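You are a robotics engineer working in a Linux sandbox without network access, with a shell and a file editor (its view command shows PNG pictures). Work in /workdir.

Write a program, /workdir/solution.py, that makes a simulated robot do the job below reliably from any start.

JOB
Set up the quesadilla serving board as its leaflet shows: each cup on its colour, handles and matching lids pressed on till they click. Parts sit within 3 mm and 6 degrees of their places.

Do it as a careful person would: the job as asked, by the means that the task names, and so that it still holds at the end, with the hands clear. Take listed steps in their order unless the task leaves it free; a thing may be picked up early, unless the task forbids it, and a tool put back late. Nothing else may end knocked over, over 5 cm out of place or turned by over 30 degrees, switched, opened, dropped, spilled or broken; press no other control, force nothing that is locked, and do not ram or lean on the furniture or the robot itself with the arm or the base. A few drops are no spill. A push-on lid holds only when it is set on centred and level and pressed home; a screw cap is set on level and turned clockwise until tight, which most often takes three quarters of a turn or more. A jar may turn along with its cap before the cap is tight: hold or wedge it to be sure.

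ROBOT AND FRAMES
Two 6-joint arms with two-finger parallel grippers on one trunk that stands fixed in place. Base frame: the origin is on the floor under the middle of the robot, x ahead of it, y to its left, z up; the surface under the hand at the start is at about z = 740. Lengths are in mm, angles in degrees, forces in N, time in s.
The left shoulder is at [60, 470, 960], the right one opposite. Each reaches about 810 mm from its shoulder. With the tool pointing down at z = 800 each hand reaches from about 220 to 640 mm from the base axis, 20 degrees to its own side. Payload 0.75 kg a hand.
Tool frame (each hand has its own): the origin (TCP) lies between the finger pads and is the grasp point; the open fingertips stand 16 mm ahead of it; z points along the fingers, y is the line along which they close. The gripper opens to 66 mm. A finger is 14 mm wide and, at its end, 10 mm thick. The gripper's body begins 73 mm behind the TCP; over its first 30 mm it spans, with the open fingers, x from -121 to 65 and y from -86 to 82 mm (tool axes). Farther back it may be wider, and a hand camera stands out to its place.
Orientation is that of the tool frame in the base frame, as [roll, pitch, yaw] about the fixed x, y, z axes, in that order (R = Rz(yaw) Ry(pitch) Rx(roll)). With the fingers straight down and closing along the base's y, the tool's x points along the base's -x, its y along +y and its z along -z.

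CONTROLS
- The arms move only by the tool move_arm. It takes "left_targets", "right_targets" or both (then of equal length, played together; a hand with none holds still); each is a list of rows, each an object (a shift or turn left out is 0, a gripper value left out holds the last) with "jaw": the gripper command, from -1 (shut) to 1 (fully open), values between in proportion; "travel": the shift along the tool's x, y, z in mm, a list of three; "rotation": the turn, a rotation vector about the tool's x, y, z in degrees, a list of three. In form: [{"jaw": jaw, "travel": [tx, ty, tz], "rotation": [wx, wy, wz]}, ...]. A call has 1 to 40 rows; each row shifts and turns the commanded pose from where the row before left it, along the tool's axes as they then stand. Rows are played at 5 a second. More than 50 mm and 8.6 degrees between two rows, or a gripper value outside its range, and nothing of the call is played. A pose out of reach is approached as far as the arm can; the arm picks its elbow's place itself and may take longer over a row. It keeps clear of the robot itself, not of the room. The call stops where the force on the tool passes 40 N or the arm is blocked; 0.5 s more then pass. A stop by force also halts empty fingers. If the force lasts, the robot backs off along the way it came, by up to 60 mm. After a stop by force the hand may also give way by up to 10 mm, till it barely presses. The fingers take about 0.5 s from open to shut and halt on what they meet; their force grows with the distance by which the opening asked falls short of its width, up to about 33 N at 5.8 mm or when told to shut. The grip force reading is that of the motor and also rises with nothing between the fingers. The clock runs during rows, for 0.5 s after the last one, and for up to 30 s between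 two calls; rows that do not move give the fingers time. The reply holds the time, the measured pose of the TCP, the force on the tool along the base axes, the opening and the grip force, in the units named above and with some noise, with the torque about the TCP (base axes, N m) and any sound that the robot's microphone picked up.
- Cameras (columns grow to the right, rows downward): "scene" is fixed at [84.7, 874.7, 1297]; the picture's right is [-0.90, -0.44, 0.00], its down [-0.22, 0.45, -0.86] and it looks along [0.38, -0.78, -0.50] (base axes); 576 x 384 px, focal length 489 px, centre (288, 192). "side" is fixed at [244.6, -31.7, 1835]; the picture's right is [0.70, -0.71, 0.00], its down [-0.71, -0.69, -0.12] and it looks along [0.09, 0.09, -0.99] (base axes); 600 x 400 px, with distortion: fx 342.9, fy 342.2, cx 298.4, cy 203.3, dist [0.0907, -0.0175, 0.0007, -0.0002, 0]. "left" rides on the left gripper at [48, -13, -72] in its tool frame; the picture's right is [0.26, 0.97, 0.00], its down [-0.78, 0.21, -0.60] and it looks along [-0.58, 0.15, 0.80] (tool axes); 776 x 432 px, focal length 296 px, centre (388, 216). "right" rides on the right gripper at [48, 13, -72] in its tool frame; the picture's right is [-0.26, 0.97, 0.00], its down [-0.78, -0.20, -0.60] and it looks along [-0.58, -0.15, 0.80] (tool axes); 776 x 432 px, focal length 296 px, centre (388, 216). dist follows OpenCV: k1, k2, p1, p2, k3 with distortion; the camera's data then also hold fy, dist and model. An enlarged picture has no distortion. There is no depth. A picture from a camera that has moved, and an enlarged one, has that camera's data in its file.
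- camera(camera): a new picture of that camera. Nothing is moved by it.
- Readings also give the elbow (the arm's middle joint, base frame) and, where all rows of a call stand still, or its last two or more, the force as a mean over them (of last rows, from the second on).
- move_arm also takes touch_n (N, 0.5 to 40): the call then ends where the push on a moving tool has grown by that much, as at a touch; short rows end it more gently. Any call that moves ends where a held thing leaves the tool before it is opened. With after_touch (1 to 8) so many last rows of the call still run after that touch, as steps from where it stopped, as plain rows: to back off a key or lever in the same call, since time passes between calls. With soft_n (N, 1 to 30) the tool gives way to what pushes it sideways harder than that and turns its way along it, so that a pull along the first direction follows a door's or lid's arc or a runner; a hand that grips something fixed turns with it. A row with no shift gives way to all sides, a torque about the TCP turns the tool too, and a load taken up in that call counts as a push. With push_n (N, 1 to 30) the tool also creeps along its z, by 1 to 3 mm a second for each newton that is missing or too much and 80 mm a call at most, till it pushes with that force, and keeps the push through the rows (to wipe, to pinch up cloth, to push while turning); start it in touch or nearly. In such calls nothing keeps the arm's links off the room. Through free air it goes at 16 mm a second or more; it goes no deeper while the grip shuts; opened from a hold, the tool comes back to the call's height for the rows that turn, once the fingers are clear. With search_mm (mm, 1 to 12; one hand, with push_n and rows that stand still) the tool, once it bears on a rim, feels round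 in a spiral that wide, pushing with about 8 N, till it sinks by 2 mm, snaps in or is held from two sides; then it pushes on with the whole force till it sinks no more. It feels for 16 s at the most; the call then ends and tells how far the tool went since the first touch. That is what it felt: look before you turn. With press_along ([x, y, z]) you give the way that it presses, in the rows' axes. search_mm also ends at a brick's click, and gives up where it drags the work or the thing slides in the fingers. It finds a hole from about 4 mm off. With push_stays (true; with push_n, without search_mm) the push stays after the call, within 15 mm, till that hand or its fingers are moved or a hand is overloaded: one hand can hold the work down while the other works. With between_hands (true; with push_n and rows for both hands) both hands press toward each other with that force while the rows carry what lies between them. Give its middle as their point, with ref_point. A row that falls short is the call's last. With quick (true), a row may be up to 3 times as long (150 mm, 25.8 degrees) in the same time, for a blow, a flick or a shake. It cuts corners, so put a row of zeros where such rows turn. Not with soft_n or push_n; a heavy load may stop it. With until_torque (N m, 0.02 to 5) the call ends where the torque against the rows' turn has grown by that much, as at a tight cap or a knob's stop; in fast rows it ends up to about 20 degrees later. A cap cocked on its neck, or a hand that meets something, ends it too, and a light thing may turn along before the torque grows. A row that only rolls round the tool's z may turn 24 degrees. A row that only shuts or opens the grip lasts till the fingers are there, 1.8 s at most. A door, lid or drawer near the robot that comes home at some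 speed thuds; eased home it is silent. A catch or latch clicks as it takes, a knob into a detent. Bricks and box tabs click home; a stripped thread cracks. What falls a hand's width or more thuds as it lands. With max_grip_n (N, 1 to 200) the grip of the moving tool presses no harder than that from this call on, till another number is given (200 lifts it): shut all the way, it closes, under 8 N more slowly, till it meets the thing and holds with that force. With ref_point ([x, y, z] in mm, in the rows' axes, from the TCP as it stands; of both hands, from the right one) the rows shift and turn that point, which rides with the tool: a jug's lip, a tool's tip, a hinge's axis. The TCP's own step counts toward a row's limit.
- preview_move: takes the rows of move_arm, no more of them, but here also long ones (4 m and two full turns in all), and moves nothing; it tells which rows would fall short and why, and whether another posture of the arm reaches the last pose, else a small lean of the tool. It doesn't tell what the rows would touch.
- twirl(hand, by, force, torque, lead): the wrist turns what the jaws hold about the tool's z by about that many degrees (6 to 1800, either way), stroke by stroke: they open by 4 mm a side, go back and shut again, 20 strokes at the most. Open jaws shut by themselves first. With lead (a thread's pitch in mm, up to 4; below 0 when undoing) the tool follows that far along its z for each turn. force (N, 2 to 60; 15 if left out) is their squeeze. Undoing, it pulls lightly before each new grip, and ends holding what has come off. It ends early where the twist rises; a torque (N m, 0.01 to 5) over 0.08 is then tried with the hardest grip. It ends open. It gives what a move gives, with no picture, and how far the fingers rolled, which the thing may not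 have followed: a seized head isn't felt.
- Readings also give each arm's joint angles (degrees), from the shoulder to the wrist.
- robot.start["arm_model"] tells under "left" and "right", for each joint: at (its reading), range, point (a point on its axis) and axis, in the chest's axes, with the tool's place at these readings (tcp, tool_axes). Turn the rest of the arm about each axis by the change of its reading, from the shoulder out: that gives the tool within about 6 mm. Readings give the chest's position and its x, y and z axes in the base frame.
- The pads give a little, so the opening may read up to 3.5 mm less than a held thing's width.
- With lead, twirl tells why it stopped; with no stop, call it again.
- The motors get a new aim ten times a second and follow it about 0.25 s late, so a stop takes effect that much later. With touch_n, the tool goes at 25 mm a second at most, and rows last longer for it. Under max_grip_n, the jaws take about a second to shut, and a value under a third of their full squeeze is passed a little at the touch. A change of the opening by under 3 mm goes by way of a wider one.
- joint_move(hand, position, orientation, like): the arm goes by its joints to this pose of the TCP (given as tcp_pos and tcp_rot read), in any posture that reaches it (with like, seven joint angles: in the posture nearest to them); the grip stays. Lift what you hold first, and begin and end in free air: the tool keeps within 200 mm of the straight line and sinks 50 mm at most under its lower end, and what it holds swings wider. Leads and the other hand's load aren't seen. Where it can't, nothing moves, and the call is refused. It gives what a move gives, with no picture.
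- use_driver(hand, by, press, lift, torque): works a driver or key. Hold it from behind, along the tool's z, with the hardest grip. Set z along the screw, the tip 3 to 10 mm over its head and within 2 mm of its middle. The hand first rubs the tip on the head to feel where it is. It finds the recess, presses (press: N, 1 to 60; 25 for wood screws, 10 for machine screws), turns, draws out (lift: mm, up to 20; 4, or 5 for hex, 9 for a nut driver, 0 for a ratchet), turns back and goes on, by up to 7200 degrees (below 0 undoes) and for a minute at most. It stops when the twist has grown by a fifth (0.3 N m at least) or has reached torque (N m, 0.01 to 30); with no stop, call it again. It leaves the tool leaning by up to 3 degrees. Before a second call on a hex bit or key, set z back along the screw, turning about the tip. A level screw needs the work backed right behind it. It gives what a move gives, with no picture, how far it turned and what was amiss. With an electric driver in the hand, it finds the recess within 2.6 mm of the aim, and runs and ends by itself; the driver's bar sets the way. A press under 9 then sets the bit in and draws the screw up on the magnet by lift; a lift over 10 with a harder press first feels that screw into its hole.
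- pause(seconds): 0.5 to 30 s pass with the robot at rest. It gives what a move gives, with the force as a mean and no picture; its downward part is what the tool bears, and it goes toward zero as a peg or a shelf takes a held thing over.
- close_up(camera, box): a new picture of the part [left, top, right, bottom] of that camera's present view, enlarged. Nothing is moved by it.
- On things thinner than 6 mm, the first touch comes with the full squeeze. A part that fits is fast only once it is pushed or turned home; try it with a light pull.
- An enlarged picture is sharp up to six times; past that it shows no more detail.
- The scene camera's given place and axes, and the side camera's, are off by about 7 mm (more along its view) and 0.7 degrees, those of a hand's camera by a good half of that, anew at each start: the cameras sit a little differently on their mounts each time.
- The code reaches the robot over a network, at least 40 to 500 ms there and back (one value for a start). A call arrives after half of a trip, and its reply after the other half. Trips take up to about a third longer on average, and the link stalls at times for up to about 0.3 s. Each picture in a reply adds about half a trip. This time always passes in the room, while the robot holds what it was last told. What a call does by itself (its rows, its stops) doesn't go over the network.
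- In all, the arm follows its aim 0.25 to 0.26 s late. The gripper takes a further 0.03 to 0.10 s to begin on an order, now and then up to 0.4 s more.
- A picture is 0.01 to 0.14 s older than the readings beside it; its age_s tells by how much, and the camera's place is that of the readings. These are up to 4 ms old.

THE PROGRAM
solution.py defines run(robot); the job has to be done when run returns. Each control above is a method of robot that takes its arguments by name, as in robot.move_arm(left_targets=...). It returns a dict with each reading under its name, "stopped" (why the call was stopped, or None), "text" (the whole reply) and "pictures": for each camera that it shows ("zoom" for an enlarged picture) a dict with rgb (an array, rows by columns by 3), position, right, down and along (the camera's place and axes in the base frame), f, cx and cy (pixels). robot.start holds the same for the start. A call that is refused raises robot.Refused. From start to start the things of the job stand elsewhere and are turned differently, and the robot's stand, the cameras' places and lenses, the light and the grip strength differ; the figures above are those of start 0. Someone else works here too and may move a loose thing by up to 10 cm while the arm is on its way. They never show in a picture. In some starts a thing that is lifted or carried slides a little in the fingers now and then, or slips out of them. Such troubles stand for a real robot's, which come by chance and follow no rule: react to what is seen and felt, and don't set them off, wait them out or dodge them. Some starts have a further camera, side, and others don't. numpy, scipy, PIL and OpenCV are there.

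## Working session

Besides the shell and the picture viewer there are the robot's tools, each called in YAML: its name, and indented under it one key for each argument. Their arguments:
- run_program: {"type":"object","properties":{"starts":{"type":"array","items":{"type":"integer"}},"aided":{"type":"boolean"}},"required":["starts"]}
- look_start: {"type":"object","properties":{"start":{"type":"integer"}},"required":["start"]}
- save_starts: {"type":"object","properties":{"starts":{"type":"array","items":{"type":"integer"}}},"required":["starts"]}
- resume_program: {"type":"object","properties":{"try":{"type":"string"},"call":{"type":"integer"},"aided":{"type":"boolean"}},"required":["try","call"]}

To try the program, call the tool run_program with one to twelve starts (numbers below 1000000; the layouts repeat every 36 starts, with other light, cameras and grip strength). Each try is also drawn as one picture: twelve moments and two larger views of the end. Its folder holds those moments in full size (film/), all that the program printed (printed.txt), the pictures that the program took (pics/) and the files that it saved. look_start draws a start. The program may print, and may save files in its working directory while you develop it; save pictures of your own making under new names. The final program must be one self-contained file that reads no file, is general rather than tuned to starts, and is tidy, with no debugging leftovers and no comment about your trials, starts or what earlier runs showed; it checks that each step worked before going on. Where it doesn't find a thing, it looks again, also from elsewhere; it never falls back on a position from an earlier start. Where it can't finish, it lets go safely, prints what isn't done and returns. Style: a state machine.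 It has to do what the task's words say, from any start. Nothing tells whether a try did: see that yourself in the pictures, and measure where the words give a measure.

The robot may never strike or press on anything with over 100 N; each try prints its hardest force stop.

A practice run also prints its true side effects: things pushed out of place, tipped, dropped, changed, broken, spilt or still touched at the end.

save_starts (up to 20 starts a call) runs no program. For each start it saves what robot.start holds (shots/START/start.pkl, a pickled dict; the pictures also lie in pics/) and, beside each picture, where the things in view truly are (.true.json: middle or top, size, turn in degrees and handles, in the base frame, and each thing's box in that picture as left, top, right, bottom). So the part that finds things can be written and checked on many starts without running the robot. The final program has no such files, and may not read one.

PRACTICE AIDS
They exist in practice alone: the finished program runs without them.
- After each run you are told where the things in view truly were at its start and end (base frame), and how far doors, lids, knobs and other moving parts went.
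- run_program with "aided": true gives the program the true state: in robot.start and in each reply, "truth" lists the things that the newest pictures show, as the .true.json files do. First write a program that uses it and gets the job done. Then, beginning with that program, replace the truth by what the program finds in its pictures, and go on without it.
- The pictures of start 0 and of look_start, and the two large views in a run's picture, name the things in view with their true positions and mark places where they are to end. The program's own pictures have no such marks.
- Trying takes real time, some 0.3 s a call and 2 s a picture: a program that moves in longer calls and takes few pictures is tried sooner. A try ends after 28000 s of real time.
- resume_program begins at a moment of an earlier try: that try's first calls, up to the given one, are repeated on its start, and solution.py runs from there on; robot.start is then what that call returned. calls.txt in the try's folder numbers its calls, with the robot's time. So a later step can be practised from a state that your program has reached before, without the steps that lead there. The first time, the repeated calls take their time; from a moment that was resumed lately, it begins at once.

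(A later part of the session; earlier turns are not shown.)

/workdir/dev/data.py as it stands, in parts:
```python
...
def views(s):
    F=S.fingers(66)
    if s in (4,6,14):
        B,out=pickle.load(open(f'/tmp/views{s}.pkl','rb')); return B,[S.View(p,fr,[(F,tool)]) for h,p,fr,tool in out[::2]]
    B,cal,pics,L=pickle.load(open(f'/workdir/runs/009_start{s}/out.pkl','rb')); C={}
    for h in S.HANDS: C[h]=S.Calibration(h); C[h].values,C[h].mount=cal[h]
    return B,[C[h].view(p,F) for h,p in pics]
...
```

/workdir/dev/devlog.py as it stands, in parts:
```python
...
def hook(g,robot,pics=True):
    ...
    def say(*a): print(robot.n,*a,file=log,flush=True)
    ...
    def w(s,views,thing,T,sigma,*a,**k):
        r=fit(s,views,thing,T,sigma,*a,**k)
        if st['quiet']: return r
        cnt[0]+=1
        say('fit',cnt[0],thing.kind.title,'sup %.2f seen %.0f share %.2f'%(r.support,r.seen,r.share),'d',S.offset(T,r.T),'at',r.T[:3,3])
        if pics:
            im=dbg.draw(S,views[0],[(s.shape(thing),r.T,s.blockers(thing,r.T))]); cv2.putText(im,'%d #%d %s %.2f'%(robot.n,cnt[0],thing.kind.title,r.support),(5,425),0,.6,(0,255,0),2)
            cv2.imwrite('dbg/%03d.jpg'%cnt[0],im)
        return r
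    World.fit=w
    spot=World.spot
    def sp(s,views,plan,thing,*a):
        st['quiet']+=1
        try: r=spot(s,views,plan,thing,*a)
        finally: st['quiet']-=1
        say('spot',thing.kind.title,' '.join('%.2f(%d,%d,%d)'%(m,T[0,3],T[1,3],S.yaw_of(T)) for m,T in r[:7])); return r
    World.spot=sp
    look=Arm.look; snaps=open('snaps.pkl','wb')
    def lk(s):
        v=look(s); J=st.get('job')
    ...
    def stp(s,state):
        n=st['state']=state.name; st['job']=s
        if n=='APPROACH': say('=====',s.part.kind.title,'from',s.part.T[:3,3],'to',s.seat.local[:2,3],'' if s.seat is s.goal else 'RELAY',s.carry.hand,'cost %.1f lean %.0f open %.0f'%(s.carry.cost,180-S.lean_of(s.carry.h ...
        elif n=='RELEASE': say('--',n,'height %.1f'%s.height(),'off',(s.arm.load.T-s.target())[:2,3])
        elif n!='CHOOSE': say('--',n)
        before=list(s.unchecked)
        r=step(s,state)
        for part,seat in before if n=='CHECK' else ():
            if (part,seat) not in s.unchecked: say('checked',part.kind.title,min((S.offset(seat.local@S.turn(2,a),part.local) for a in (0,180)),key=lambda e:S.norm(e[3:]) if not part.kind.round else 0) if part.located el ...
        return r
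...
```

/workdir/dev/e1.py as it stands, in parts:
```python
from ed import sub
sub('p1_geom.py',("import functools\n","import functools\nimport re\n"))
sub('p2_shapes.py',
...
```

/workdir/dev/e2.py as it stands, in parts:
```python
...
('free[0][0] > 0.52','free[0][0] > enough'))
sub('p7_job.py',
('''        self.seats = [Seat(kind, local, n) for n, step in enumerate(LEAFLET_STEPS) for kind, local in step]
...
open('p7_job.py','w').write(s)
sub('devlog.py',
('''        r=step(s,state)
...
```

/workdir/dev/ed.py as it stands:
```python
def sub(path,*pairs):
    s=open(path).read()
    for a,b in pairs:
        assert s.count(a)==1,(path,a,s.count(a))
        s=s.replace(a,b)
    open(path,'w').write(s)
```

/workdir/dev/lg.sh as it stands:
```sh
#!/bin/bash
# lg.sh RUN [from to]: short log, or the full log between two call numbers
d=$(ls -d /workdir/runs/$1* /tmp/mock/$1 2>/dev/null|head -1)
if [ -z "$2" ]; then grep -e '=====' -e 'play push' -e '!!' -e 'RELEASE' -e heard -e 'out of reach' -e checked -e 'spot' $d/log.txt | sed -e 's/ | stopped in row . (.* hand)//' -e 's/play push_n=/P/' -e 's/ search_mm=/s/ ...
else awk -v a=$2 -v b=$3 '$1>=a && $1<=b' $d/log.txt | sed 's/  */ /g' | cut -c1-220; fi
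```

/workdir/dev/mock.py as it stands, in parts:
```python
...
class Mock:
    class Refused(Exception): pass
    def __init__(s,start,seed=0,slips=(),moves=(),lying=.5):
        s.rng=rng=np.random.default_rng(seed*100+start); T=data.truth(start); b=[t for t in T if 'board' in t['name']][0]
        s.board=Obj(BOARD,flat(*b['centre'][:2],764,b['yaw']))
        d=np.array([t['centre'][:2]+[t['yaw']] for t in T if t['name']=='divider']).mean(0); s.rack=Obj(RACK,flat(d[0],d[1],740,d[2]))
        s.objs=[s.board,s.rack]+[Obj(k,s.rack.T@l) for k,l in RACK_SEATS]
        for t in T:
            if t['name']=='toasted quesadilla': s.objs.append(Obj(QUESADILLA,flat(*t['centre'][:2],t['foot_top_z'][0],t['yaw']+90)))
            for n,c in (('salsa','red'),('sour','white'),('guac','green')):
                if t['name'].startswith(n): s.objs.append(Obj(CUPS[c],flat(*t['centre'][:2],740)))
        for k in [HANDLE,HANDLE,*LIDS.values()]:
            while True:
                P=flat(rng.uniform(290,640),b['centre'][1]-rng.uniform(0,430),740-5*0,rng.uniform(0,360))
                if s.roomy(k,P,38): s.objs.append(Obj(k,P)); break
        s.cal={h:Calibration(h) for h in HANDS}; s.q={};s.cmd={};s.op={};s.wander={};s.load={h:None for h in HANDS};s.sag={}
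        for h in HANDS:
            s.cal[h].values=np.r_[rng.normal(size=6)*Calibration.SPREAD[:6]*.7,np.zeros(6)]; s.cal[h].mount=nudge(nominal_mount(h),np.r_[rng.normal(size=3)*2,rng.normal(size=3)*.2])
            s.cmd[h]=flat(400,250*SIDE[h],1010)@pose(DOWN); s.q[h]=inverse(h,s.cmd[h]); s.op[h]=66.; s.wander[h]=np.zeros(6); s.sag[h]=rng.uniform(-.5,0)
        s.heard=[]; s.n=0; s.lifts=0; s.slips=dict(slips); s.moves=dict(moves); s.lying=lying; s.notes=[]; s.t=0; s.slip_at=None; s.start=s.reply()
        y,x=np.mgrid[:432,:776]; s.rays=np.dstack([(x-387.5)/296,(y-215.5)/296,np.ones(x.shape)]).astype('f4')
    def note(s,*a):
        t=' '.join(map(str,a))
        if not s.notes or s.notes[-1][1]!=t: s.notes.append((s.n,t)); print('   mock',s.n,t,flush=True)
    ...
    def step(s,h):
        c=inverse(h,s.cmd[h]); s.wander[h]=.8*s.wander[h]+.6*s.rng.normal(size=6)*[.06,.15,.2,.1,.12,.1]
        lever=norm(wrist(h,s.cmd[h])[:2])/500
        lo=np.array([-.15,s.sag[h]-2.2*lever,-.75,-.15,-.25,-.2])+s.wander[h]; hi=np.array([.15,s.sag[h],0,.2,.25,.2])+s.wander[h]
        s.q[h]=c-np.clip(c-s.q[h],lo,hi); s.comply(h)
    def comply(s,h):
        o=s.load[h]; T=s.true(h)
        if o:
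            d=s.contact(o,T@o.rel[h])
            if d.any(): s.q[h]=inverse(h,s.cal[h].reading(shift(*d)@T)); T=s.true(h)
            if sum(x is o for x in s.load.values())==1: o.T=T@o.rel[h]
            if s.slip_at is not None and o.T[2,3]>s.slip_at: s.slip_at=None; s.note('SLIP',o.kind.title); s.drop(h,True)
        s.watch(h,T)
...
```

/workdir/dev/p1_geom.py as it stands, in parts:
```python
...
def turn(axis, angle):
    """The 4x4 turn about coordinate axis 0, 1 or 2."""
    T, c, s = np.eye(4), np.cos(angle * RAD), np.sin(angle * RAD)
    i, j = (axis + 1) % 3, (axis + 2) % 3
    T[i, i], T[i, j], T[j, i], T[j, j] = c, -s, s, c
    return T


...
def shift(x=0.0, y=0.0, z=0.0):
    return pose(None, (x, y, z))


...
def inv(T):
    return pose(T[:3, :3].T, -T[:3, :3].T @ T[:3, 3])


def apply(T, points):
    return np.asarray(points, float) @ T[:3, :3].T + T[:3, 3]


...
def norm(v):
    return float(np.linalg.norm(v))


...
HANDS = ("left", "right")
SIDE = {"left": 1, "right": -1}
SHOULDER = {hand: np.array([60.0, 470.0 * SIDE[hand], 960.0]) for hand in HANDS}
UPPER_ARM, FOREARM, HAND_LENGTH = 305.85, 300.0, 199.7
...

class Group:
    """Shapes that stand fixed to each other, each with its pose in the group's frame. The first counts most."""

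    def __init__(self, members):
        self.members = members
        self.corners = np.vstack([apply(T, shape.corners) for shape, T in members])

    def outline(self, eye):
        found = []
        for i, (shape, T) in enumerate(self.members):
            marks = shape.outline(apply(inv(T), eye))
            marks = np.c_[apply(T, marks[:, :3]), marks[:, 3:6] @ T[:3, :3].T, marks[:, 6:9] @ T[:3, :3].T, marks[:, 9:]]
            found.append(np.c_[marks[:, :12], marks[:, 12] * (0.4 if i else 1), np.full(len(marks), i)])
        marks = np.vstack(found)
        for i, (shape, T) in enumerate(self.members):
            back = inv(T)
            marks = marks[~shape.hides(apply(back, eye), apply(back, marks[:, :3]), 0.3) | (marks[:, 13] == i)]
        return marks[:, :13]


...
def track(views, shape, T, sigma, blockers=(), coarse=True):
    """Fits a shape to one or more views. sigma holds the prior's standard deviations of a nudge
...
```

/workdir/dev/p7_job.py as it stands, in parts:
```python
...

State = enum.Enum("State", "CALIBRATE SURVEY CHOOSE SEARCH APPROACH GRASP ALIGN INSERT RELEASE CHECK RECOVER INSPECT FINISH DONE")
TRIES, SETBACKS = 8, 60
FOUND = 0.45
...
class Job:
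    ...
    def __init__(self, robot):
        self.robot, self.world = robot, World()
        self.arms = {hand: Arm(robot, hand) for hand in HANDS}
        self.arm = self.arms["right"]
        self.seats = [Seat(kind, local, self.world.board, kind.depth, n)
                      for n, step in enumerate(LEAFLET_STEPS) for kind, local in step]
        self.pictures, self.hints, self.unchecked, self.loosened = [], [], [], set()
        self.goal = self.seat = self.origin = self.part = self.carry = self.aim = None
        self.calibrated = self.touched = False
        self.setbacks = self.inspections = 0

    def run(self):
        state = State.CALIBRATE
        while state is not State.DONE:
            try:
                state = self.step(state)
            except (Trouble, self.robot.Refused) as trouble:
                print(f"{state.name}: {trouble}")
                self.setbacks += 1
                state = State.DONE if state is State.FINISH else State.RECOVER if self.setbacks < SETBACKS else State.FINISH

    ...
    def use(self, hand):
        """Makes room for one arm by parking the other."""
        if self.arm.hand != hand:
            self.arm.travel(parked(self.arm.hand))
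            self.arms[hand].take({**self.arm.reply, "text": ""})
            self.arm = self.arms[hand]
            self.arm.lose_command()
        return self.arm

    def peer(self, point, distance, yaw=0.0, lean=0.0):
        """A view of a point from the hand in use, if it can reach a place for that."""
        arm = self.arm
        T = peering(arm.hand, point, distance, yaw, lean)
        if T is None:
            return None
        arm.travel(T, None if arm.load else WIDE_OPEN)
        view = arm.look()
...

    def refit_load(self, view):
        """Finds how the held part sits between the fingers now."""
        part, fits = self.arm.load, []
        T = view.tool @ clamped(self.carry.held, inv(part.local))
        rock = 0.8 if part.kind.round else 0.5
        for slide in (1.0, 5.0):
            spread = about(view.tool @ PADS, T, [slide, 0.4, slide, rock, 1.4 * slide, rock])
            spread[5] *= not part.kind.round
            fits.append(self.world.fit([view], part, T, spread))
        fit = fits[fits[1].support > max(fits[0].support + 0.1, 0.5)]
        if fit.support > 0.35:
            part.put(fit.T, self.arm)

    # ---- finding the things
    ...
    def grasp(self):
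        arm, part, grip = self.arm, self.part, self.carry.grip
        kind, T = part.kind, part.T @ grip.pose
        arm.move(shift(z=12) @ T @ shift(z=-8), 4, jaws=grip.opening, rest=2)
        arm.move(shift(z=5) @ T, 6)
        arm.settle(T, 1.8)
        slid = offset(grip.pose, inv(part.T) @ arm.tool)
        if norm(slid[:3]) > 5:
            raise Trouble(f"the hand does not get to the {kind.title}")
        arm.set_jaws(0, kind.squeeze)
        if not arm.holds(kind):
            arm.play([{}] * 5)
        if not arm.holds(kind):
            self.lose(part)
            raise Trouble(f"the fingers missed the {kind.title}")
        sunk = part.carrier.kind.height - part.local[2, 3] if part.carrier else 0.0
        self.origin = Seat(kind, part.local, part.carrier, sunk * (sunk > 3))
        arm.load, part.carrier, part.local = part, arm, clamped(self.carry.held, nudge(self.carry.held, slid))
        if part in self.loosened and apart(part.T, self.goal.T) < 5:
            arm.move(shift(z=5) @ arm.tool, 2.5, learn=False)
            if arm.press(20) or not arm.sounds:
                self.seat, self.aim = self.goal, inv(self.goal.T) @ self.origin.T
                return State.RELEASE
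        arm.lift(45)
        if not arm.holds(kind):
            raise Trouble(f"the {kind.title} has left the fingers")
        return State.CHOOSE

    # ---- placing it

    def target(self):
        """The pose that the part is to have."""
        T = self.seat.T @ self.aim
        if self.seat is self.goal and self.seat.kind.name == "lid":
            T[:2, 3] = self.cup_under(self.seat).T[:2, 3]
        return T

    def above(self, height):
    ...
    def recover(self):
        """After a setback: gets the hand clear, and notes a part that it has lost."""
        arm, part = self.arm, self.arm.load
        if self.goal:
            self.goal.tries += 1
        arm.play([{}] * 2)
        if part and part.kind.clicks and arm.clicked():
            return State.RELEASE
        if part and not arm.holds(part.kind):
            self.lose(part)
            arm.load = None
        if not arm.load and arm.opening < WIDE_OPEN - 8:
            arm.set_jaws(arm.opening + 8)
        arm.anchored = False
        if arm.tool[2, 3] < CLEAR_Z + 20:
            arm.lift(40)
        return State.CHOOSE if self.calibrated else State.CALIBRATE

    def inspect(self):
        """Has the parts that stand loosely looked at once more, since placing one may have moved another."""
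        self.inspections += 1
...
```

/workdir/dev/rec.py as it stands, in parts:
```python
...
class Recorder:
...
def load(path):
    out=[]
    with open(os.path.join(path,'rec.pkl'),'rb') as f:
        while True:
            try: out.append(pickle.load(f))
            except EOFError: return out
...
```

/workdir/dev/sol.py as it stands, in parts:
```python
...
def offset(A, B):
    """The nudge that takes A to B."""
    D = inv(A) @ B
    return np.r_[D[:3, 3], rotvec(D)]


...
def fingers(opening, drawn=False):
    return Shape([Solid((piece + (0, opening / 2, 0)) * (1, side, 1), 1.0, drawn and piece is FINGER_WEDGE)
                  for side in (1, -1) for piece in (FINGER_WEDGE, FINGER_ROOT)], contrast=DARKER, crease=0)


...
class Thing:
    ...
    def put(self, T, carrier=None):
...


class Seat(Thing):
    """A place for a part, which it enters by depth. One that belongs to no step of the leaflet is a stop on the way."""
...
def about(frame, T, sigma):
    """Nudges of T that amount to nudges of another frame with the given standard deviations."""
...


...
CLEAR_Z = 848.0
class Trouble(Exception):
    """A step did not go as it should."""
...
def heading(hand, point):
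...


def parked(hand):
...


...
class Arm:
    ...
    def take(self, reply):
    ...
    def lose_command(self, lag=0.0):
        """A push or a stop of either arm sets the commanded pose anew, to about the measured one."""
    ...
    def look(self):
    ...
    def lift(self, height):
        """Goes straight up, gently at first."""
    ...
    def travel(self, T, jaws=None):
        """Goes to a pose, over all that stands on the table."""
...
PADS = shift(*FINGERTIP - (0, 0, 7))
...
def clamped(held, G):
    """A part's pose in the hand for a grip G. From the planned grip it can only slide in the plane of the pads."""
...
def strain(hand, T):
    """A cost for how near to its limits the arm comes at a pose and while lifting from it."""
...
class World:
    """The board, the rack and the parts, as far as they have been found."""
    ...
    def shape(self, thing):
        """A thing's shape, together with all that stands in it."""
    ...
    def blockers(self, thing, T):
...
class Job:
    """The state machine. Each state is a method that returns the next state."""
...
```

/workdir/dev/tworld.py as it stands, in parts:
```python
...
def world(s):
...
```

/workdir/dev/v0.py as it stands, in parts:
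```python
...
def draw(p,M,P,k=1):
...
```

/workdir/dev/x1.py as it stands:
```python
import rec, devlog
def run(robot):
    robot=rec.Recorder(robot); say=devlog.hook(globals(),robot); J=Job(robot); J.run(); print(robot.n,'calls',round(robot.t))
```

View /workdir/runs/018_start9/film.png

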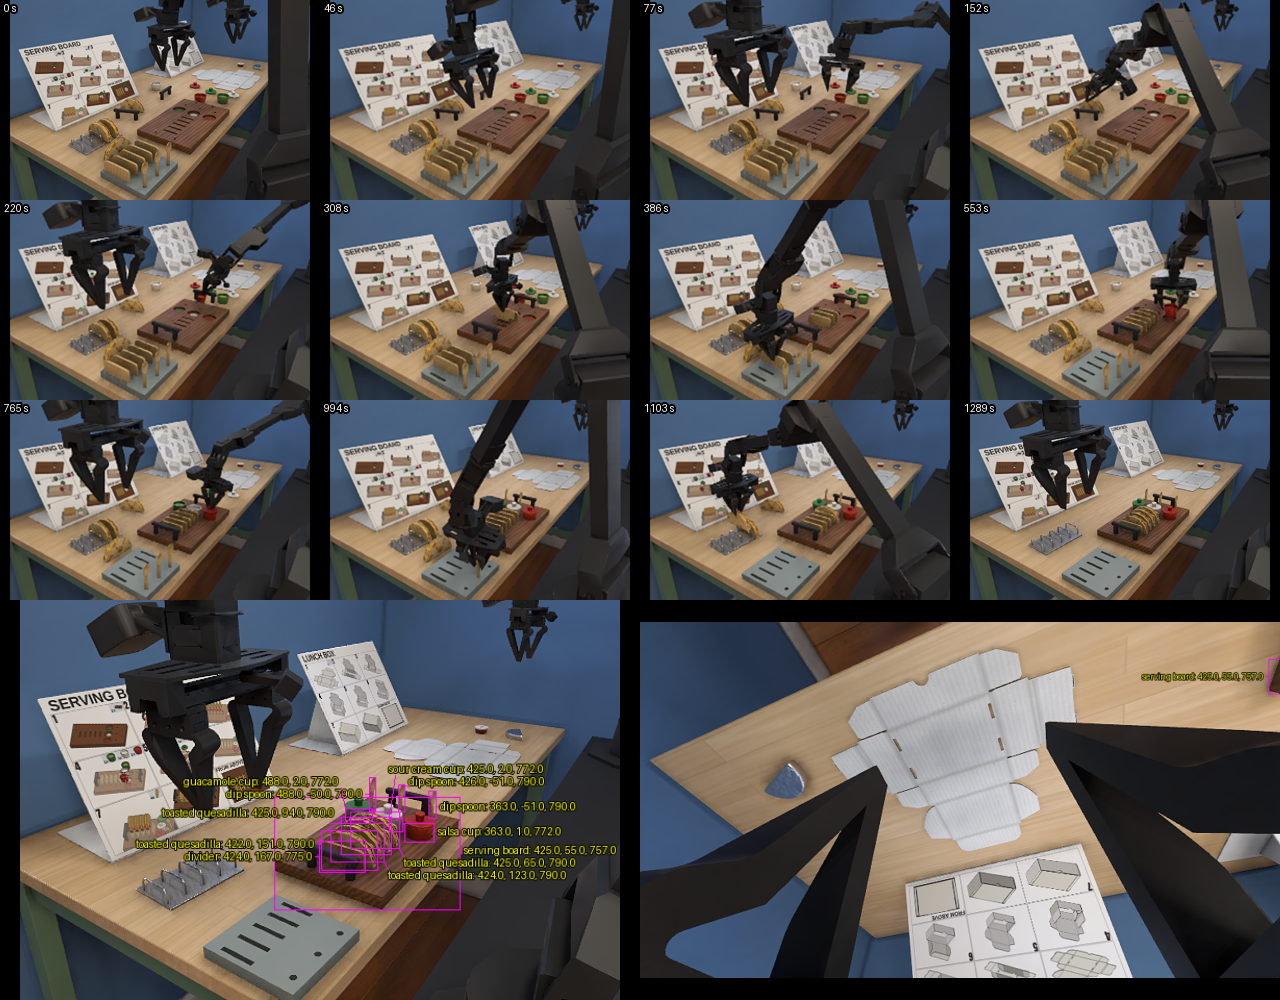

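```bash
cd /workdir/dev; cat ed.py build.py; cp -r /workdir/dev /tmp/dev_backup_1650 2>/dev/null; python - <<'E'
from ed import sub
sub('p7_job.py',
('"CALIBRATE SURVEY CHOOSE SEARCH APPROACH GRASP ALIGN INSERT RELEASE CHECK RECOVER INSPECT FINISH DONE")',
 '"CALIBRATE SURVEY CHOOSE SEARCH APPROACH GRASP SHOW ALIGN INSERT RELEASE CHECK RECOVER INSPECT "\n                           "FINISH DONE")'),
('''        self.setbacks = self.inspections = 0
''','''        self.setbacks = self.inspections = self.shows = 0
        self.failed = None
'''),
('''                self.setbacks += 1
                state =''','''                self.setbacks, self.failed = self.setbacks + 1, state
                state ='''),
('''        if self.arm.hand != hand:
            self.arm.travel(parked(self.arm.hand))
            self.arms[hand].take({**self.arm.reply, "text": ""})
            self.arm = self.arms[hand]
            self.arm.lose_command()
        return self.arm
''','''        if self.arm.hand != hand:
            try:
                self.arm.travel(parked(self.arm.hand))
            finally:
                self.switch()
        return self.arm

    def switch(self):
        """Goes on with the other arm, and leaves this one where it is."""
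        other = self.arms[OTHER[self.arm.hand]]
        other.take({**self.arm.reply, "text": ""})
        other.lose_command()
        self.arm = other
'''),
('''    def refit_load(self, view):
        """Finds how the held part sits between the fingers now."""
        part, fits = self.arm.load, []
        T = view.tool @ clamped(self.carry.held, inv(part.local))
        rock = 0.8 if part.kind.round else 0.5
        for slide in (1.0, 5.0):
            spread = about(view.tool @ PADS, T, [slide, 0.4, slide, rock, 1.4 * slide, rock])
            spread[5] *= not part.kind.round
            fits.append(self.world.fit([view], part, T, spread))
        fit = fits[fits[1].support > max(fits[0].support + 0.1, 0.5)]
        if fit.support > 0.35:
            part.put(fit.T, self.arm)
''','''    def fit_load(self, views, slide, pivot=0.0):
        """How the held part sits between the fingers, if it may have slid by about so much and pivoted."""
        part, pads = self.arm.load, views[0].tool @ PADS
        T = pads @ turn(1, pivot) @ inv(PADS) @ clamped(self.carry.held, inv(part.local))
        rock = 0.8 if part.kind.round else 0.5
        spread = about(pads, T, [slide, 0.4, slide, rock, 1.4 * slide, rock])
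        spread[5] *= not part.kind.round
        return self.world.fit(views, part, T, spread)

    def refit_load(self, view):
        """Corrects the held part's pose a little, or finds that it has moved by more than one view can tell."""
        part = self.arm.load
        near, far = self.fit_load([view], 1.0), self.fit_load([view], 5.0)
        gain = max(far.support, 0.5) - near.support
        if gain > 0.1 + 0.15 * self.shows and (moved(part.kind.shape, near.T, far.T) > 2 or near.support < 0.4):
            raise Trouble(f"the {part.kind.title} seems to have moved in the fingers")
        if near.support > 0.35:
            part.put(near.T, self.arm)
'''),
('''        self.origin = Seat(kind, part.local, part.carrier, sunk * (sunk > 3))
''','''        self.origin, self.shows = Seat(kind, part.local, part.carrier, sunk * (sunk > 3)), 0
'''),
('''    # ---- placing it
''','''    def show(self):
        """Has the other hand look at the held part from the side, to tell how it sits between the fingers."""
        arm, part = self.arm, self.arm.load
        side, hand_shape = SIDE[arm.hand], fingers(round(arm.opening), True)
        place = shift(420, 90 * side, CLEAR_Z + 15)
        poses = [place @ turn(2, yaw) @ inv(part.local) for yaw in range(0, 360, 10)]
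        arm.travel(min(poses, key=lambda T: strain(arm.hand, T) - 20 * abs(T[1, 1])))
        own, point = arm.look(), apply(part.T, (0, 0, part.kind.height / 2))
        self.shows += 1
        self.switch()
        try:
            view = self.peer(point, 280, 90 * side - heading(self.arm.hand, point), 80)
            arm.take({**self.arm.reply, "text": ""})
            tool = arm.tool
        finally:
            self.use(arm.hand)
        if view:
            fit = track([view], hand_shape, tool, [2.5, 1, 2.5, 0.3, 0.5, 0.3])
            view.frame = own.tool @ inv(fit.T if fit.support > FOUND else tool) @ view.frame
            view.blockers.append((fingers(round(arm.opening)), own.tool))
            fit = max((self.fit_load([own, view], 4.0, pivot) for pivot in (0, -15, 15, -30, 30)), key=lambda fit: fit.support)
            if fit.support > 0.35:
                part.local = inv(own.tool) @ fit.T
        return State.CHOOSE

    # ---- placing it
'''),
('''            arm.lift(40)
        return State.CHOOSE if self.calibrated else State.CALIBRATE
''','''            arm.lift(40)
        if arm.load and self.failed in (State.ALIGN, State.INSERT):
            return State.SHOW
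        return State.CHOOSE if self.calibrated else State.CALIBRATE
'''),
)
sub('p1_geom.py',
('''SIDE = {"left": 1, "right": -1}
''','''SIDE, OTHER = {"left": 1, "right": -1}, {"left": "right", "right": "left"}
'''),
('''class Group:
''','''def moved(shape, A, B):
    """How far a shape's corners move, at the most, from one pose to another."""
    return np.linalg.norm(apply(A, shape.corners) - apply(B, shape.corners), axis=1).max()


class Group:
'''))
E
cat dbg.py; cat mo.py
```

```text
def sub(path,*pairs):
    s=open(path).read()
    for a,b in pairs:
        assert s.count(a)==1,(path,a,s.count(a))
        s=s.replace(a,b)
    open(path,'w').write(s)
import glob,sys
src=''.join(open(f).read() for f in sorted(glob.glob('/workdir/dev/p[0-9]_*.py')))
open('/workdir/dev/sol.py','w').write(src)
if len(sys.argv)>1:
    foot='' if sys.argv[1]=='final' else '\n\nimport sys; sys.path.insert(0,"/workdir/dev")\n'+open('/workdir/dev/'+sys.argv[1]).read()
    open('/workdir/solution.py','w').write(src+foot)
print(len(src.splitlines()),'lines')
import numpy as np, cv2
def draw(S,view,items,k=1,gamma=.8):
    im=(np.clip(view.rgb[...,::-1]*.8,0,1)**gamma*255).astype('u1'); im=cv2.resize(im,None,fx=k,fy=k).copy()
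    cols=[(0,255,255),(255,0,255),(0,255,0),(255,255,0),(0,0,255)]
    for i,it in enumerate(items):
        e=S.Edges(view,it[0],it[1],it[2] if len(it)>2 else ())
        for x in e.uv: cv2.circle(im,tuple(((x+.5)*k*16-8).astype(int)),14,cols[i%5],-1,cv2.LINE_AA,4)
    return im
def grid(ims,cols,path='/tmp/m.png',s=1):
    h=max(i.shape[0] for i in ims); w=max(i.shape[1] for i in ims)
    ims=[cv2.copyMakeBorder(i,0,h-i.shape[0],0,w-i.shape[1],0) for i in ims]
    while len(ims)%cols: ims.append(ims[0]*0)
    m=np.vstack([np.hstack(ims[i:i+cols]) for i in range(0,len(ims),cols)])
    cv2.imwrite(path,m if s==1 else cv2.resize(m,None,fx=s,fy=s,interpolation=cv2.INTER_AREA))
def agree(S,view,shape,T,blockers=(),k=1):
    from fitdim import measure
    im=draw(S,view,[],k); e=S.Edges(view,shape,T,blockers); f,w=measure(e,3,1.0); a=w/np.maximum(e.weight,1e-6)/(1+(f/1.35)**2)**2
    for x,q,ww in zip(e.uv,a,e.weight):
        if ww>.15: cv2.circle(im,tuple(((x+.5)*k*16-8).astype(int)),int(12+14*ww),(0,255,0) if q>.6 else (0,255,255) if q>.25 else (255,0,255),-1,cv2.LINE_AA,4)
    return im
import sys,cv2,dbg
d=sys.argv[1]; ids=[int(x) for x in sys.argv[2].split(',')]; cols=int(sys.argv[3]) if len(sys.argv)>3 else 2; s=float(sys.argv[4]) if len(sys.argv)>4 else 1
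dbg.grid([cv2.imread(f'{d}/dbg/{i:03d}.jpg') for i in ids],cols,s=s)
```

```bash
cd /workdir/dev; python - <<'E'
from ed import sub
sub('devlog.py',
("im=dbg.draw(S,views[0],[(s.shape(thing),r.T,s.blockers(thing,r.T))]);","im=np.hstack([dbg.draw(S,v,[(s.shape(thing),r.T,s.blockers(thing,r.T))]+[(S.fingers(round(thing.carrier.opening),True),views[0].tool)]*(v is not views[0] and isinstance(thing.carrier,Arm))) for v in views[:2]]);"),
("    spot=World.spot\n","""    track=g['track']
    def tr(views,shape,T,sigma,*a,**k):
        r=track(views,shape,T,sigma,*a,**k)
        if len(shape.corners)==len(S.fingers(10,True).corners): say('fingers sup %.2f seen %.0f'%(r.support,r.seen),S.offset(T,r.T))
        return r
    g['track']=tr
    spot=World.spot
"""),
("        before=list(s.unchecked)\n        r=step(s,state)\n","        before=list(s.unchecked); was=s.arm.load and s.arm.load.local\n        r=step(s,state)\n        if n=='SHOW': say('shown',s.arm.load.kind.title,S.offset(was,s.arm.load.local))\n"))
sub('mock.py',
("slips=(),moves=(),lying=.5)","slips=(),moves=(),lying=.5,slides=())"),
("s.slips=dict(slips);","s.slips=dict(slips); s.slides=dict(slides);"),
("            if s.slip_at is not None and","            if s.lifts in s.slides and o.T[2,3]>835:\n                x,z,a=s.slides.pop(s.lifts); o.rel[h]=PADS@shift(x,0,z)@turn(1,a)@inv(PADS)@o.rel[h]; s.note('SLIDE',o.kind.title,x,z,a)\n            if s.slip_at is not None and"))
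sub('lg.sh',("-e checked","-e checked -e shown"))
open('x3.py','w').write('''import rec, devlog
def run(robot):
    grasp=Job.grasp
    def g(s):
        r=grasp(s)
        return State.SHOW if r is State.CHOOSE else r
    Job.grasp=g
    robot=rec.Recorder(robot); say=devlog.hook(globals(),robot); J=Job(robot); J.run(); print(robot.n,'calls',round(robot.t))
''')
E
python build.py x1.py; export OMP_NUM_THREADS=1; (python mock.py 1 pics=True > /tmp/o1 2>&1 &) ; python mock.py 3 'pics=True,slides={1:(2,3,12),4:(0,5,-15),9:(0,2,15),12:(1,1,-17),14:(0,3,14),15:(2,0,-20),18:(0,6,5)}' > /tmp/o3 2>&1; sleep 10; cat /tmp/o1 /tmp/o3; grep -e shown -e fingers /tmp/mock/3_0/log.txt /tmp/mock/1_0/log.txt
```

```text
1798 lines
Traceback (most recent call last):
  File "/workdir/dev/mock.py", line 203, in <module>
    t=time.time(); R=Mock(start,**kw); devlog.hook(vars(S),R,pics); S.Job(R).run(); print('start',start,kw,R.verdict(),R.n,'calls %.0fs'%(time.time()-t))
                                                                    ~~~~~~~~~~~~^^
  File "/workdir/dev/sol.py", line 1287, in run
    state = self.step(state)
  File "/workdir/dev/devlog.py", line 76, in stp
    r=step(s,state)
  File "/workdir/dev/sol.py", line 1294, in step
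    return getattr(self, state.name.lower())()
           ~~~~~~~~~~~~~~~~~~~~~~~~~~~~~~~~~^^
  File "/workdir/dev/sol.py", line 1525, in approach
    self.refit(part.carrier or part, views, *((1.5, 1.2) if near else (5, 4)))
    ~~~~~~~~~~^^^^^^^^^^^^^^^^^^^^^^^^^^^^^^^^^^^^^^^^^^^^^^^^^^^^^^^^^^^^^^^^
  File "/workdir/dev/sol.py", line 1334, in refit
    fit = self.world.fit_standing(views, thing, thing.T, shifted, turned)
  File "/workdir/dev/sol.py", line 1209, in fit_standing
    return self.fit(views, thing, T, spread[:, spread.any(0)])
           ~~~~~~~~^^^^^^^^^^^^^^^^^^^^^^^^^^^^^^^^^^^^^^^^^^^
  File "/workdir/dev/devlog.py", line 33, in w
    im=np.hstack([dbg.draw(S,v,[(s.shape(thing),r.T,s.blockers(thing,r.T))]+[(S.fingers(round(thing.carrier.opening),True),views[0].tool)]*(v is not views[0] and isinstance(thing.carrier,Arm))) for v in views[:2]]); cv2.putText(im,'%d #%d %s %.2f'%(robot.n,cnt[0],thing.kind.title,r.support),(5,425),0,.6,(0,255,0),2)
                                                                                              ^^^^^^^^^^^^^^^^^^^^^
AttributeError: 'NoneType' object has no attribute 'opening'
Traceback (most recent call last):
  File "/workdir/dev/mock.py", line 203, in <module>
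    t=time.time(); R=Mock(start,**kw); devlog.hook(vars(S),R,pics); S.Job(R).run(); print('start',start,kw,R.verdict(),R.n,'calls %.0fs'%(time.time()-t))
                                                                    ~~~~~~~~~~~~^^
  File "/workdir/dev/sol.py", line 1287, in run
    state = self.step(state)
  File "/workdir/dev/devlog.py", line 76, in stp
    r=step(s,state)
  File "/workdir/dev/sol.py", line 1294, in step
    return getattr(self, state.name.lower())()
           ~~~~~~~~~~~~~~~~~~~~~~~~~~~~~~~~~^^
  File "/workdir/dev/sol.py", line 1525, in approach
    self.refit(part.carrier or part, views, *((1.5, 1.2) if near else (5, 4)))
    ~~~~~~~~~~^^^^^^^^^^^^^^^^^^^^^^^^^^^^^^^^^^^^^^^^^^^^^^^^^^^^^^^^^^^^^^^^
  File "/workdir/dev/sol.py", line 1334, in refit
    fit = self.world.fit_standing(views, thing, thing.T, shifted, turned)
  File "/workdir/dev/sol.py", line 1209, in fit_standing
    return self.fit(views, thing, T, spread[:, spread.any(0)])
           ~~~~~~~~^^^^^^^^^^^^^^^^^^^^^^^^^^^^^^^^^^^^^^^^^^^
  File "/workdir/dev/devlog.py", line 33, in w
    im=np.hstack([dbg.draw(S,v,[(s.shape(thing),r.T,s.blockers(thing,r.T))]+[(S.fingers(round(thing.carrier.opening),True),views[0].tool)]*(v is not views[0] and isinstance(thing.carrier,Arm))) for v in views[:2]]); cv2.putText(im,'%d #%d %s %.2f'%(robot.n,cnt[0],thing.kind.title,r.support),(5,425),0,.6,(0,255,0),2)
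                                                                                              ^^^^^^^^^^^^^^^^^^^^^
AttributeError: 'NoneType' object has no attribute 'opening'
/tmp/mock/3_0/log.txt:7 fingers sup 0.99 seen 250 [-3.0 -0.3  1.7 -0.0  0.0  0.1]
/tmp/mock/3_0/log.txt:32 fingers sup 1.00 seen 250 [ 0.4 -0.3  1.0 -0.0 -0.0  0.0]
/tmp/mock/1_0/log.txt:7 fingers sup 0.99 seen 249 [ 1.7  2.8  1.8  0.1  0.1 -0.2]
/tmp/mock/1_0/log.txt:32 fingers sup 0.99 seen 250 [-1.9 -1.1 -2.4  0.1  0.1 -0.1]
```

```bash
cd /workdir/dev; python - <<'E'
from ed import sub
sub('devlog.py',("+[(S.fingers(round(thing.carrier.opening),True),views[0].tool)]*(v is not views[0] and isinstance(thing.carrier,Arm)))","+([(S.fingers(round(thing.carrier.opening),True),views[0].tool)] if v is not views[0] and isinstance(thing.carrier,Arm) else []))"))
E
export OMP_NUM_THREADS=1; python mock.py 1 pics=True > /tmp/o1 2>&1 & python mock.py 3 'pics=True,slides={1:(2,3,12),4:(0,5,-15),9:(0,2,15),12:(1,1,-17),14:(0,3,14),15:(2,0,-20),18:(0,6,5)}' > /tmp/o3 2>&1; wait; cat /tmp/o1 /tmp/o3; grep -e shown -e fingers /tmp/mock/3_0/log.txt /tmp/mock/1_0/log.txt
```

```text
459 INSERT: the spoon does not go down into its place
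start 1 {} DONE 672 calls 77s
   mock 63 SLIDE handle 2 3 12
64 ALIGN: the handle seems to have moved in the fingers
   mock 159 SLIDE divider 0 5 -15
160 ALIGN: the divider seems to have moved in the fingers
   mock 311 SLIDE red cup 0 2 15
312 ALIGN: the red cup seems to have moved in the fingers
   mock 403 SLIDE red lid 1 1 -17
404 ALIGN: the red lid seems to have moved in the fingers
   mock 470 SLIDE green lid 0 3 14
471 ALIGN: the green lid seems to have moved in the fingers
494 INSERT: the green lid did not click
   mock 534 SLIDE spoon 2 0 -20
535 ALIGN: the spoon seems to have moved in the fingers
   mock 633 SLIDE spoon 0 6 5
646 INSERT: the spoon does not go down into its place
start 3 {'slides': {1: (2, 3, 12), 4: (0, 5, -15), 9: (0, 2, 15), 12: (1, 1, -17), 14: (0, 3, 14), 15: (2, 0, -20), 18: (0, 6, 5)}} DONE 793 calls 89s
/tmp/mock/3_0/log.txt:7 fingers sup 0.99 seen 250 [-3.0 -0.3  1.7 -0.0  0.0  0.1]
/tmp/mock/3_0/log.txt:32 fingers sup 1.00 seen 250 [ 0.4 -0.3  1.0 -0.0 -0.0  0.0]
/tmp/mock/3_0/log.txt:64 !! ALIGN: the handle seems to have moved in the fingers
/tmp/mock/3_0/log.txt:74 fingers sup 0.87 seen 131 [-0.1  0.1 -0.8  0.0 -0.1  0.1]
/tmp/mock/3_0/log.txt:74 shown handle [-10.3   0.0  -0.5  -0.0  12.0   0.0]
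/tmp/mock/3_0/log.txt:160 !! ALIGN: the divider seems to have moved in the fingers
/tmp/mock/3_0/log.txt:170 fingers sup 0.98 seen 127 [-0.1 -0.1 -0.6 -0.0  0.0  0.0]
/tmp/mock/3_0/log.txt:170 shown divider [  9.9  -0.0  -3.3   0.0 -15.1  -0.0]
/tmp/mock/3_0/log.txt:312 !! ALIGN: the red cup seems to have moved in the fingers
/tmp/mock/3_0/log.txt:322 fingers sup 0.97 seen 106 [ 0.0 -0.1 -0.5  0.0 -0.0  0.2]
/tmp/mock/3_0/log.txt:322 shown red cup [-6.6 -1.6 -0.7 -3.7 14.7  0.0]
/tmp/mock/3_0/log.txt:404 !! ALIGN: the red lid seems to have moved in the fingers
/tmp/mock/3_0/log.txt:416 fingers sup 0.97 seen 127 [-0.0 -0.1 -0.6 -0.0  0.1  0.0]
/tmp/mock/3_0/log.txt:416 shown red lid [  4.3  -0.0   0.1   0.2 -16.9   0.0]
/tmp/mock/3_0/log.txt:471 !! ALIGN: the green lid seems to have moved in the fingers
/tmp/mock/3_0/log.txt:483 fingers sup 0.93 seen 131 [-0.3 -0.1 -0.6  0.0  0.0  0.1]
/tmp/mock/3_0/log.txt:483 shown green lid [-2.1 -2.0 -1.2 -9.7 10.2  0.0]
/tmp/mock/3_0/log.txt:506 fingers sup 0.97 seen 127 [-0.5 -0.1 -0.5 -0.0  0.0  0.0]
/tmp/mock/3_0/log.txt:506 shown green lid [-0.3 -0.2  0.1  0.1  0.2 -0.0]
/tmp/mock/3_0/log.txt:535 !! ALIGN: the spoon seems to have moved in the fingers
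/tmp/mock/3_0/log.txt:545 fingers sup 0.98 seen 80 [-0.3 -0.1 -0.6 -0.0  0.0  0.1]
/tmp/mock/3_0/log.txt:545 shown spoon [-13.7   0.1   1.9   0.1  20.2  -0.0]
/tmp/mock/3_0/log.txt:658 fingers sup 0.99 seen 126 [-0.2 -0.1 -0.7 -0.0  0.0  0.0]
/tmp/mock/3_0/log.txt:658 shown spoon [-1.0  0.5 -2.0  0.2 -5.4 -0.1]
/tmp/mock/1_0/log.txt:7 fingers sup 0.99 seen 249 [ 1.7  2.8  1.8  0.1  0.1 -0.2]
/tmp/mock/1_0/log.txt:32 fingers sup 0.99 seen 250 [-1.9 -1.1 -2.4  0.1  0.1 -0.1]
/tmp/mock/1_0/log.txt:471 fingers sup 0.99 seen 127 [ 0.3 -0.0 -0.3 -0.0  0.1  0.0]
/tmp/mock/1_0/log.txt:471 shown spoon [ 0.4  0.1  0.5  0.1 -1.0 -0.0]
```

```bash
cd /workdir/dev; cat > x3.py <<'E'
import rec, devlog, os
def run(robot):
    grasp=Job.grasp
    def g(s):
        r=grasp(s)
        return State.SHOW if r is State.CHOOSE else r
    if os.getcwd().endswith('start15'): Job.grasp=g
    robot=rec.Recorder(robot); say=devlog.hook(globals(),robot); J=Job(robot); J.run(); print(robot.n,'calls',round(robot.t))
E
python build.py x3.py
```

```text
1798 lines
```

run_program:
  starts: [15,3]
  aided: true

```text
start 15: the program ran to its end; ended at 3117 s after 1584 calls; force stops 0; side effects: none; picture: runs/019_start15/film.png
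truly, at the start (base frame, mm): serving board middle [404.0, 29.0, 757.0], turned -89.0 degrees; divider middle [392.0, 348.0, 769.0], turned -94.0 degrees; divider middle [390.0, 318.0, 769.0], turned -94.0 degrees; divider middle [388.0, 288.0, 769.0], turned -94.0 degrees; divider middle [386.0, 258.0, 769.0], turned -94.0 degrees; divider middle [384.0, 228.0, 769.0], turned -94.0 degrees; dip spoon middle [312.0, 343.0, 786.0], turned -94.0 degrees; dip spoon middle [308.0, 294.0, 786.0], turned -94.0 degrees; dip spoon middle [305.0, 244.0, 786.0], turned -94.0 degrees; toasted quesadilla middle [643.0, 83.0, 766.0], turned 179.0 degrees; toasted quesadilla middle [529.0, 323.0, 770.0], turned -85.0 degrees; toasted quesadilla middle [664.0, 256.0, 766.0], turned 172.0 degrees; toasted quesadilla middle [611.0, 174.0, 766.0], turned 85.0 degrees; salsa cup middle [607.0, -124.0, 757.0], turned 6.0 degrees; sour cream cup middle [475.0, -190.0, 757.0], turned -129.0 degrees; guacamole cup middle [380.0, -347.0, 757.0], turned -103.0 degrees
truly, at the end (base frame, mm): serving board middle [405.0, 29.0, 757.0], turned -89.0 degrees; divider middle [405.0, 53.0, 775.0], turned -89.0 degrees; divider middle [404.0, 82.0, 775.0], turned -89.0 degrees; divider middle [403.0, 112.0, 775.0], turned -89.0 degrees; divider middle [404.0, 140.0, 775.0], turned -89.0 degrees; divider middle [405.0, 24.0, 775.0], turned -89.0 degrees; dip spoon middle [470.0, -75.0, 790.0], turned -91.0 degrees; dip spoon middle [407.0, -76.0, 790.0], turned -90.0 degrees; dip spoon middle [344.0, -78.0, 790.0], turned -89.0 degrees; toasted quesadilla middle [403.0, 126.0, 790.0], turned -89.0 degrees; toasted quesadilla middle [396.0, 39.0, 789.0], turned -88.0 degrees; toasted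 quesadilla middle [407.0, 96.0, 787.0], turned 92.0 degrees; toasted quesadilla middle [399.0, 67.0, 789.0], turned 92.0 degrees; salsa cup middle [343.0, -26.0, 772.0], turned -23.0 degrees; sour cream cup middle [407.0, -24.0, 772.0], turned 170.0 degrees; guacamole cup middle [469.0, -24.0, 772.0], turned -162.0 degrees
394 SHOW: the right arm did not get there: stopped in row 13 (right hand): the held thing left the tool; the commanded pose is now the measured one
1179 GRASP: the hand does not get to the quesadilla
1195 GRASP: the hand does not get to the quesadilla
1211 GRASP: the hand does not get to the quesadilla
1227 GRASP: the hand does not get to the quesadilla
1243 GRASP: the hand does not get to the quesadilla
1259 GRASP: the hand does not get to the quesadilla
1361 GRASP: the hand does not get to the quesadilla
1377 GRASP: the hand does not get to the quesadilla
1393 GRASP: the hand does not get to the quesadilla
1409 GRASP: the hand does not get to the quesadilla
1425 GRASP: the hand does not get to the quesadilla
1441 GRASP: the hand does not get to the quesadilla
1457 GRASP: the hand does not get to the quesadilla
1481 GRASP: the hand does not get to the quesadilla
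1497 GRASP: the hand does not get to the quesadilla
1513 GRASP: the hand does not get to the quesadilla
1529 GRASP: the hand does not get to the quesadilla
1545 GRASP: the hand does not get to the quesadilla
1561 GRASP: the hand does not get to the quesadilla
1577 GRASP: the hand does not get to the quesadilla
1581 Not done: a quesadilla is not in its place.
1581 Not done: a quesadilla is not in its place.
1584 1584 calls 2262

start 3: the program ran to its end; ended at 1504 s after 825 calls; force stops 1, the hardest at 40 N; side effects: none; picture: runs/019_start3/film.png
truly, at the start (base frame, mm): serving board middle [395.0, -80.0, 757.0], turned -90.0 degrees; divider middle [392.0, 251.0, 769.0], turned -87.0 degrees; divider middle [394.0, 221.0, 769.0], turned -87.0 degrees; divider middle [396.0, 191.0, 769.0], turned -87.0 degrees; divider middle [397.0, 161.0, 769.0], turned -87.0 degrees; divider middle [399.0, 131.0, 769.0], turned -87.0 degrees; dip spoon middle [313.0, 236.0, 786.0], turned -87.0 degrees; dip spoon middle [316.0, 186.0, 786.0], turned -87.0 degrees; dip spoon middle [319.0, 136.0, 786.0], turned -87.0 degrees; toasted quesadilla middle [570.0, -40.0, 766.0], turned -28.0 degrees; toasted quesadilla middle [663.0, 225.0, 766.0], turned -140.0 degrees; toasted quesadilla middle [515.0, 173.0, 770.0], turned -95.0 degrees; toasted quesadilla middle [587.0, 60.0, 766.0], turned -62.0 degrees; salsa cup middle [459.0, -341.0, 757.0], turned 105.0 degrees; sour cream cup middle [595.0, -172.0, 757.0], turned -111.0 degrees; guacamole cup middle [305.0, -281.0, 757.0], turned -7.0 degrees
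truly, at the end (base frame, mm): serving board middle [395.0, -80.0, 757.0], turned -90.0 degrees; divider middle [396.0, -83.0, 775.0], turned -90.0 degrees; divider middle [395.0, -55.0, 775.0], turned 90.0 degrees; divider middle [396.0, -26.0, 775.0], turned 90.0 degrees; divider middle [396.0, 3.0, 775.0], turned -90.0 degrees; divider middle [396.0, 32.0, 775.0], turned -90.0 degrees; dip spoon middle [381.0, 240.0, 744.0], turned -86.0 degrees; dip spoon middle [396.0, -184.0, 790.0], turned -92.0 degrees; dip spoon middle [459.0, -184.0, 790.0], turned -91.0 degrees; toasted quesadilla middle [570.0, -40.0, 766.0], turned -28.0 degrees; toasted quesadilla middle [663.0, 225.0, 766.0], turned -140.0 degrees; toasted quesadilla middle [538.0, 173.0, 770.0], turned -93.0 degrees; toasted quesadilla middle [587.0, 60.0, 766.0], turned -62.0 degrees; salsa cup middle [333.0, -134.0, 772.0], turned 135.0 degrees; sour cream cup middle [396.0, -133.0, 772.0], turned -9.0 degrees; guacamole cup middle [458.0, -133.0, 772.0], turned 11.0 degrees
339 APPROACH: the green cup is not where it was
441 ALIGN: the green lid seems to have moved in the fingers
511 ALIGN: the spoon seems to have moved in the fingers
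608 ALIGN: the spoon seems to have moved in the fingers
622 ALIGN: the rack is not where it was
640 ALIGN: the rack is not where it was
668 INSERT: the spoon does not go down into its place
698 INSERT: the rack is not where it was
729 INSERT: the spoon does not go down into its place
753 INSERT: the spoon does not go down into its place
778 INSERT: the spoon does not go down into its place
796 ALIGN: the rack is not where it was
814 Not done: a spoon is not in its place.
814 Not done: a quesadilla is not in its place.
814 Not done: a quesadilla is not in its place.
814 Not done: a quesadilla is not in its place.
814 Not done: a quesadilla is not in its place.
825 825 calls 1081
```

```bash
ls -la --time-style=full-iso /workdir/runs/019*/
```

```text
/workdir/runs/019_start15/:
total 154876
drwxr-xr-x  5 agent agent      4096 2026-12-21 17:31:26.197478188 +0000 .
drwxr-xr-x 27 agent agent      4096 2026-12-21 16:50:03.825589668 +0000 ..
-rw-r--r--  1 agent agent     34365 1970-01-01 00:00:00.000000000 +0000 calls.txt
drwxr-xr-x  2 agent agent     20480 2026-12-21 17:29:24.873483636 +0000 dbg
drwxr-xr-x  2 agent agent      4096 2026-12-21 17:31:26.045478195 +0000 film
-rw-r--r--  1 agent agent   1650303 1970-01-01 00:00:00.000000000 +0000 film.png
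-rw-r--r--  1 agent agent    172613 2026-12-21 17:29:45.633482704 +0000 log.txt
drwxr-xr-x  2 agent agent     20480 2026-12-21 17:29:24.118965116 +0000 pics
-rw-r--r--  1 agent agent      1307 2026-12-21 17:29:45.633482704 +0000 printed.txt
-rw-r--r--  1 agent agent 154553208 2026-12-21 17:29:45.632448305 +0000 rec.pkl
-rw-r--r--  1 agent agent   2022841 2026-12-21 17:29:24.153483669 +0000 snaps.pkl
-rw-r--r--  1 agent agent     85274 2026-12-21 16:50:03.831969886 +0000 solution.py

/workdir/runs/019_start3/:
total 85940
drwxr-xr-x  5 agent agent     4096 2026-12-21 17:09:29.325537327 +0000 .
drwxr-xr-x 27 agent agent     4096 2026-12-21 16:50:03.825589668 +0000 ..
-rw-r--r--  1 agent agent    17161 1970-01-01 00:00:00.000000000 +0000 calls.txt
drwxr-xr-x  2 agent agent    12288 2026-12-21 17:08:21.593540369 +0000 dbg
drwxr-xr-x  2 agent agent     4096 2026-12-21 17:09:29.273537329 +0000 film
-rw-r--r--  1 agent agent  1552839 1970-01-01 00:00:00.000000000 +0000 film.png
-rw-r--r--  1 agent agent    96850 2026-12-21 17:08:46.288122319 +0000 log.txt
drwxr-xr-x  2 agent agent    16384 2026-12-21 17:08:32.168156482 +0000 pics
-rw-r--r--  1 agent agent      851 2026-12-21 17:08:46.288122319 +0000 printed.txt
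-rw-r--r--  1 agent agent 85098422 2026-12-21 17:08:46.288122319 +0000 rec.pkl
-rw-r--r--  1 agent agent  1089670 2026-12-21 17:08:32.201539892 +0000 snaps.pkl
-rw-r--r--  1 agent agent    85274 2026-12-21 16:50:03.763121766 +0000 solution.py
```

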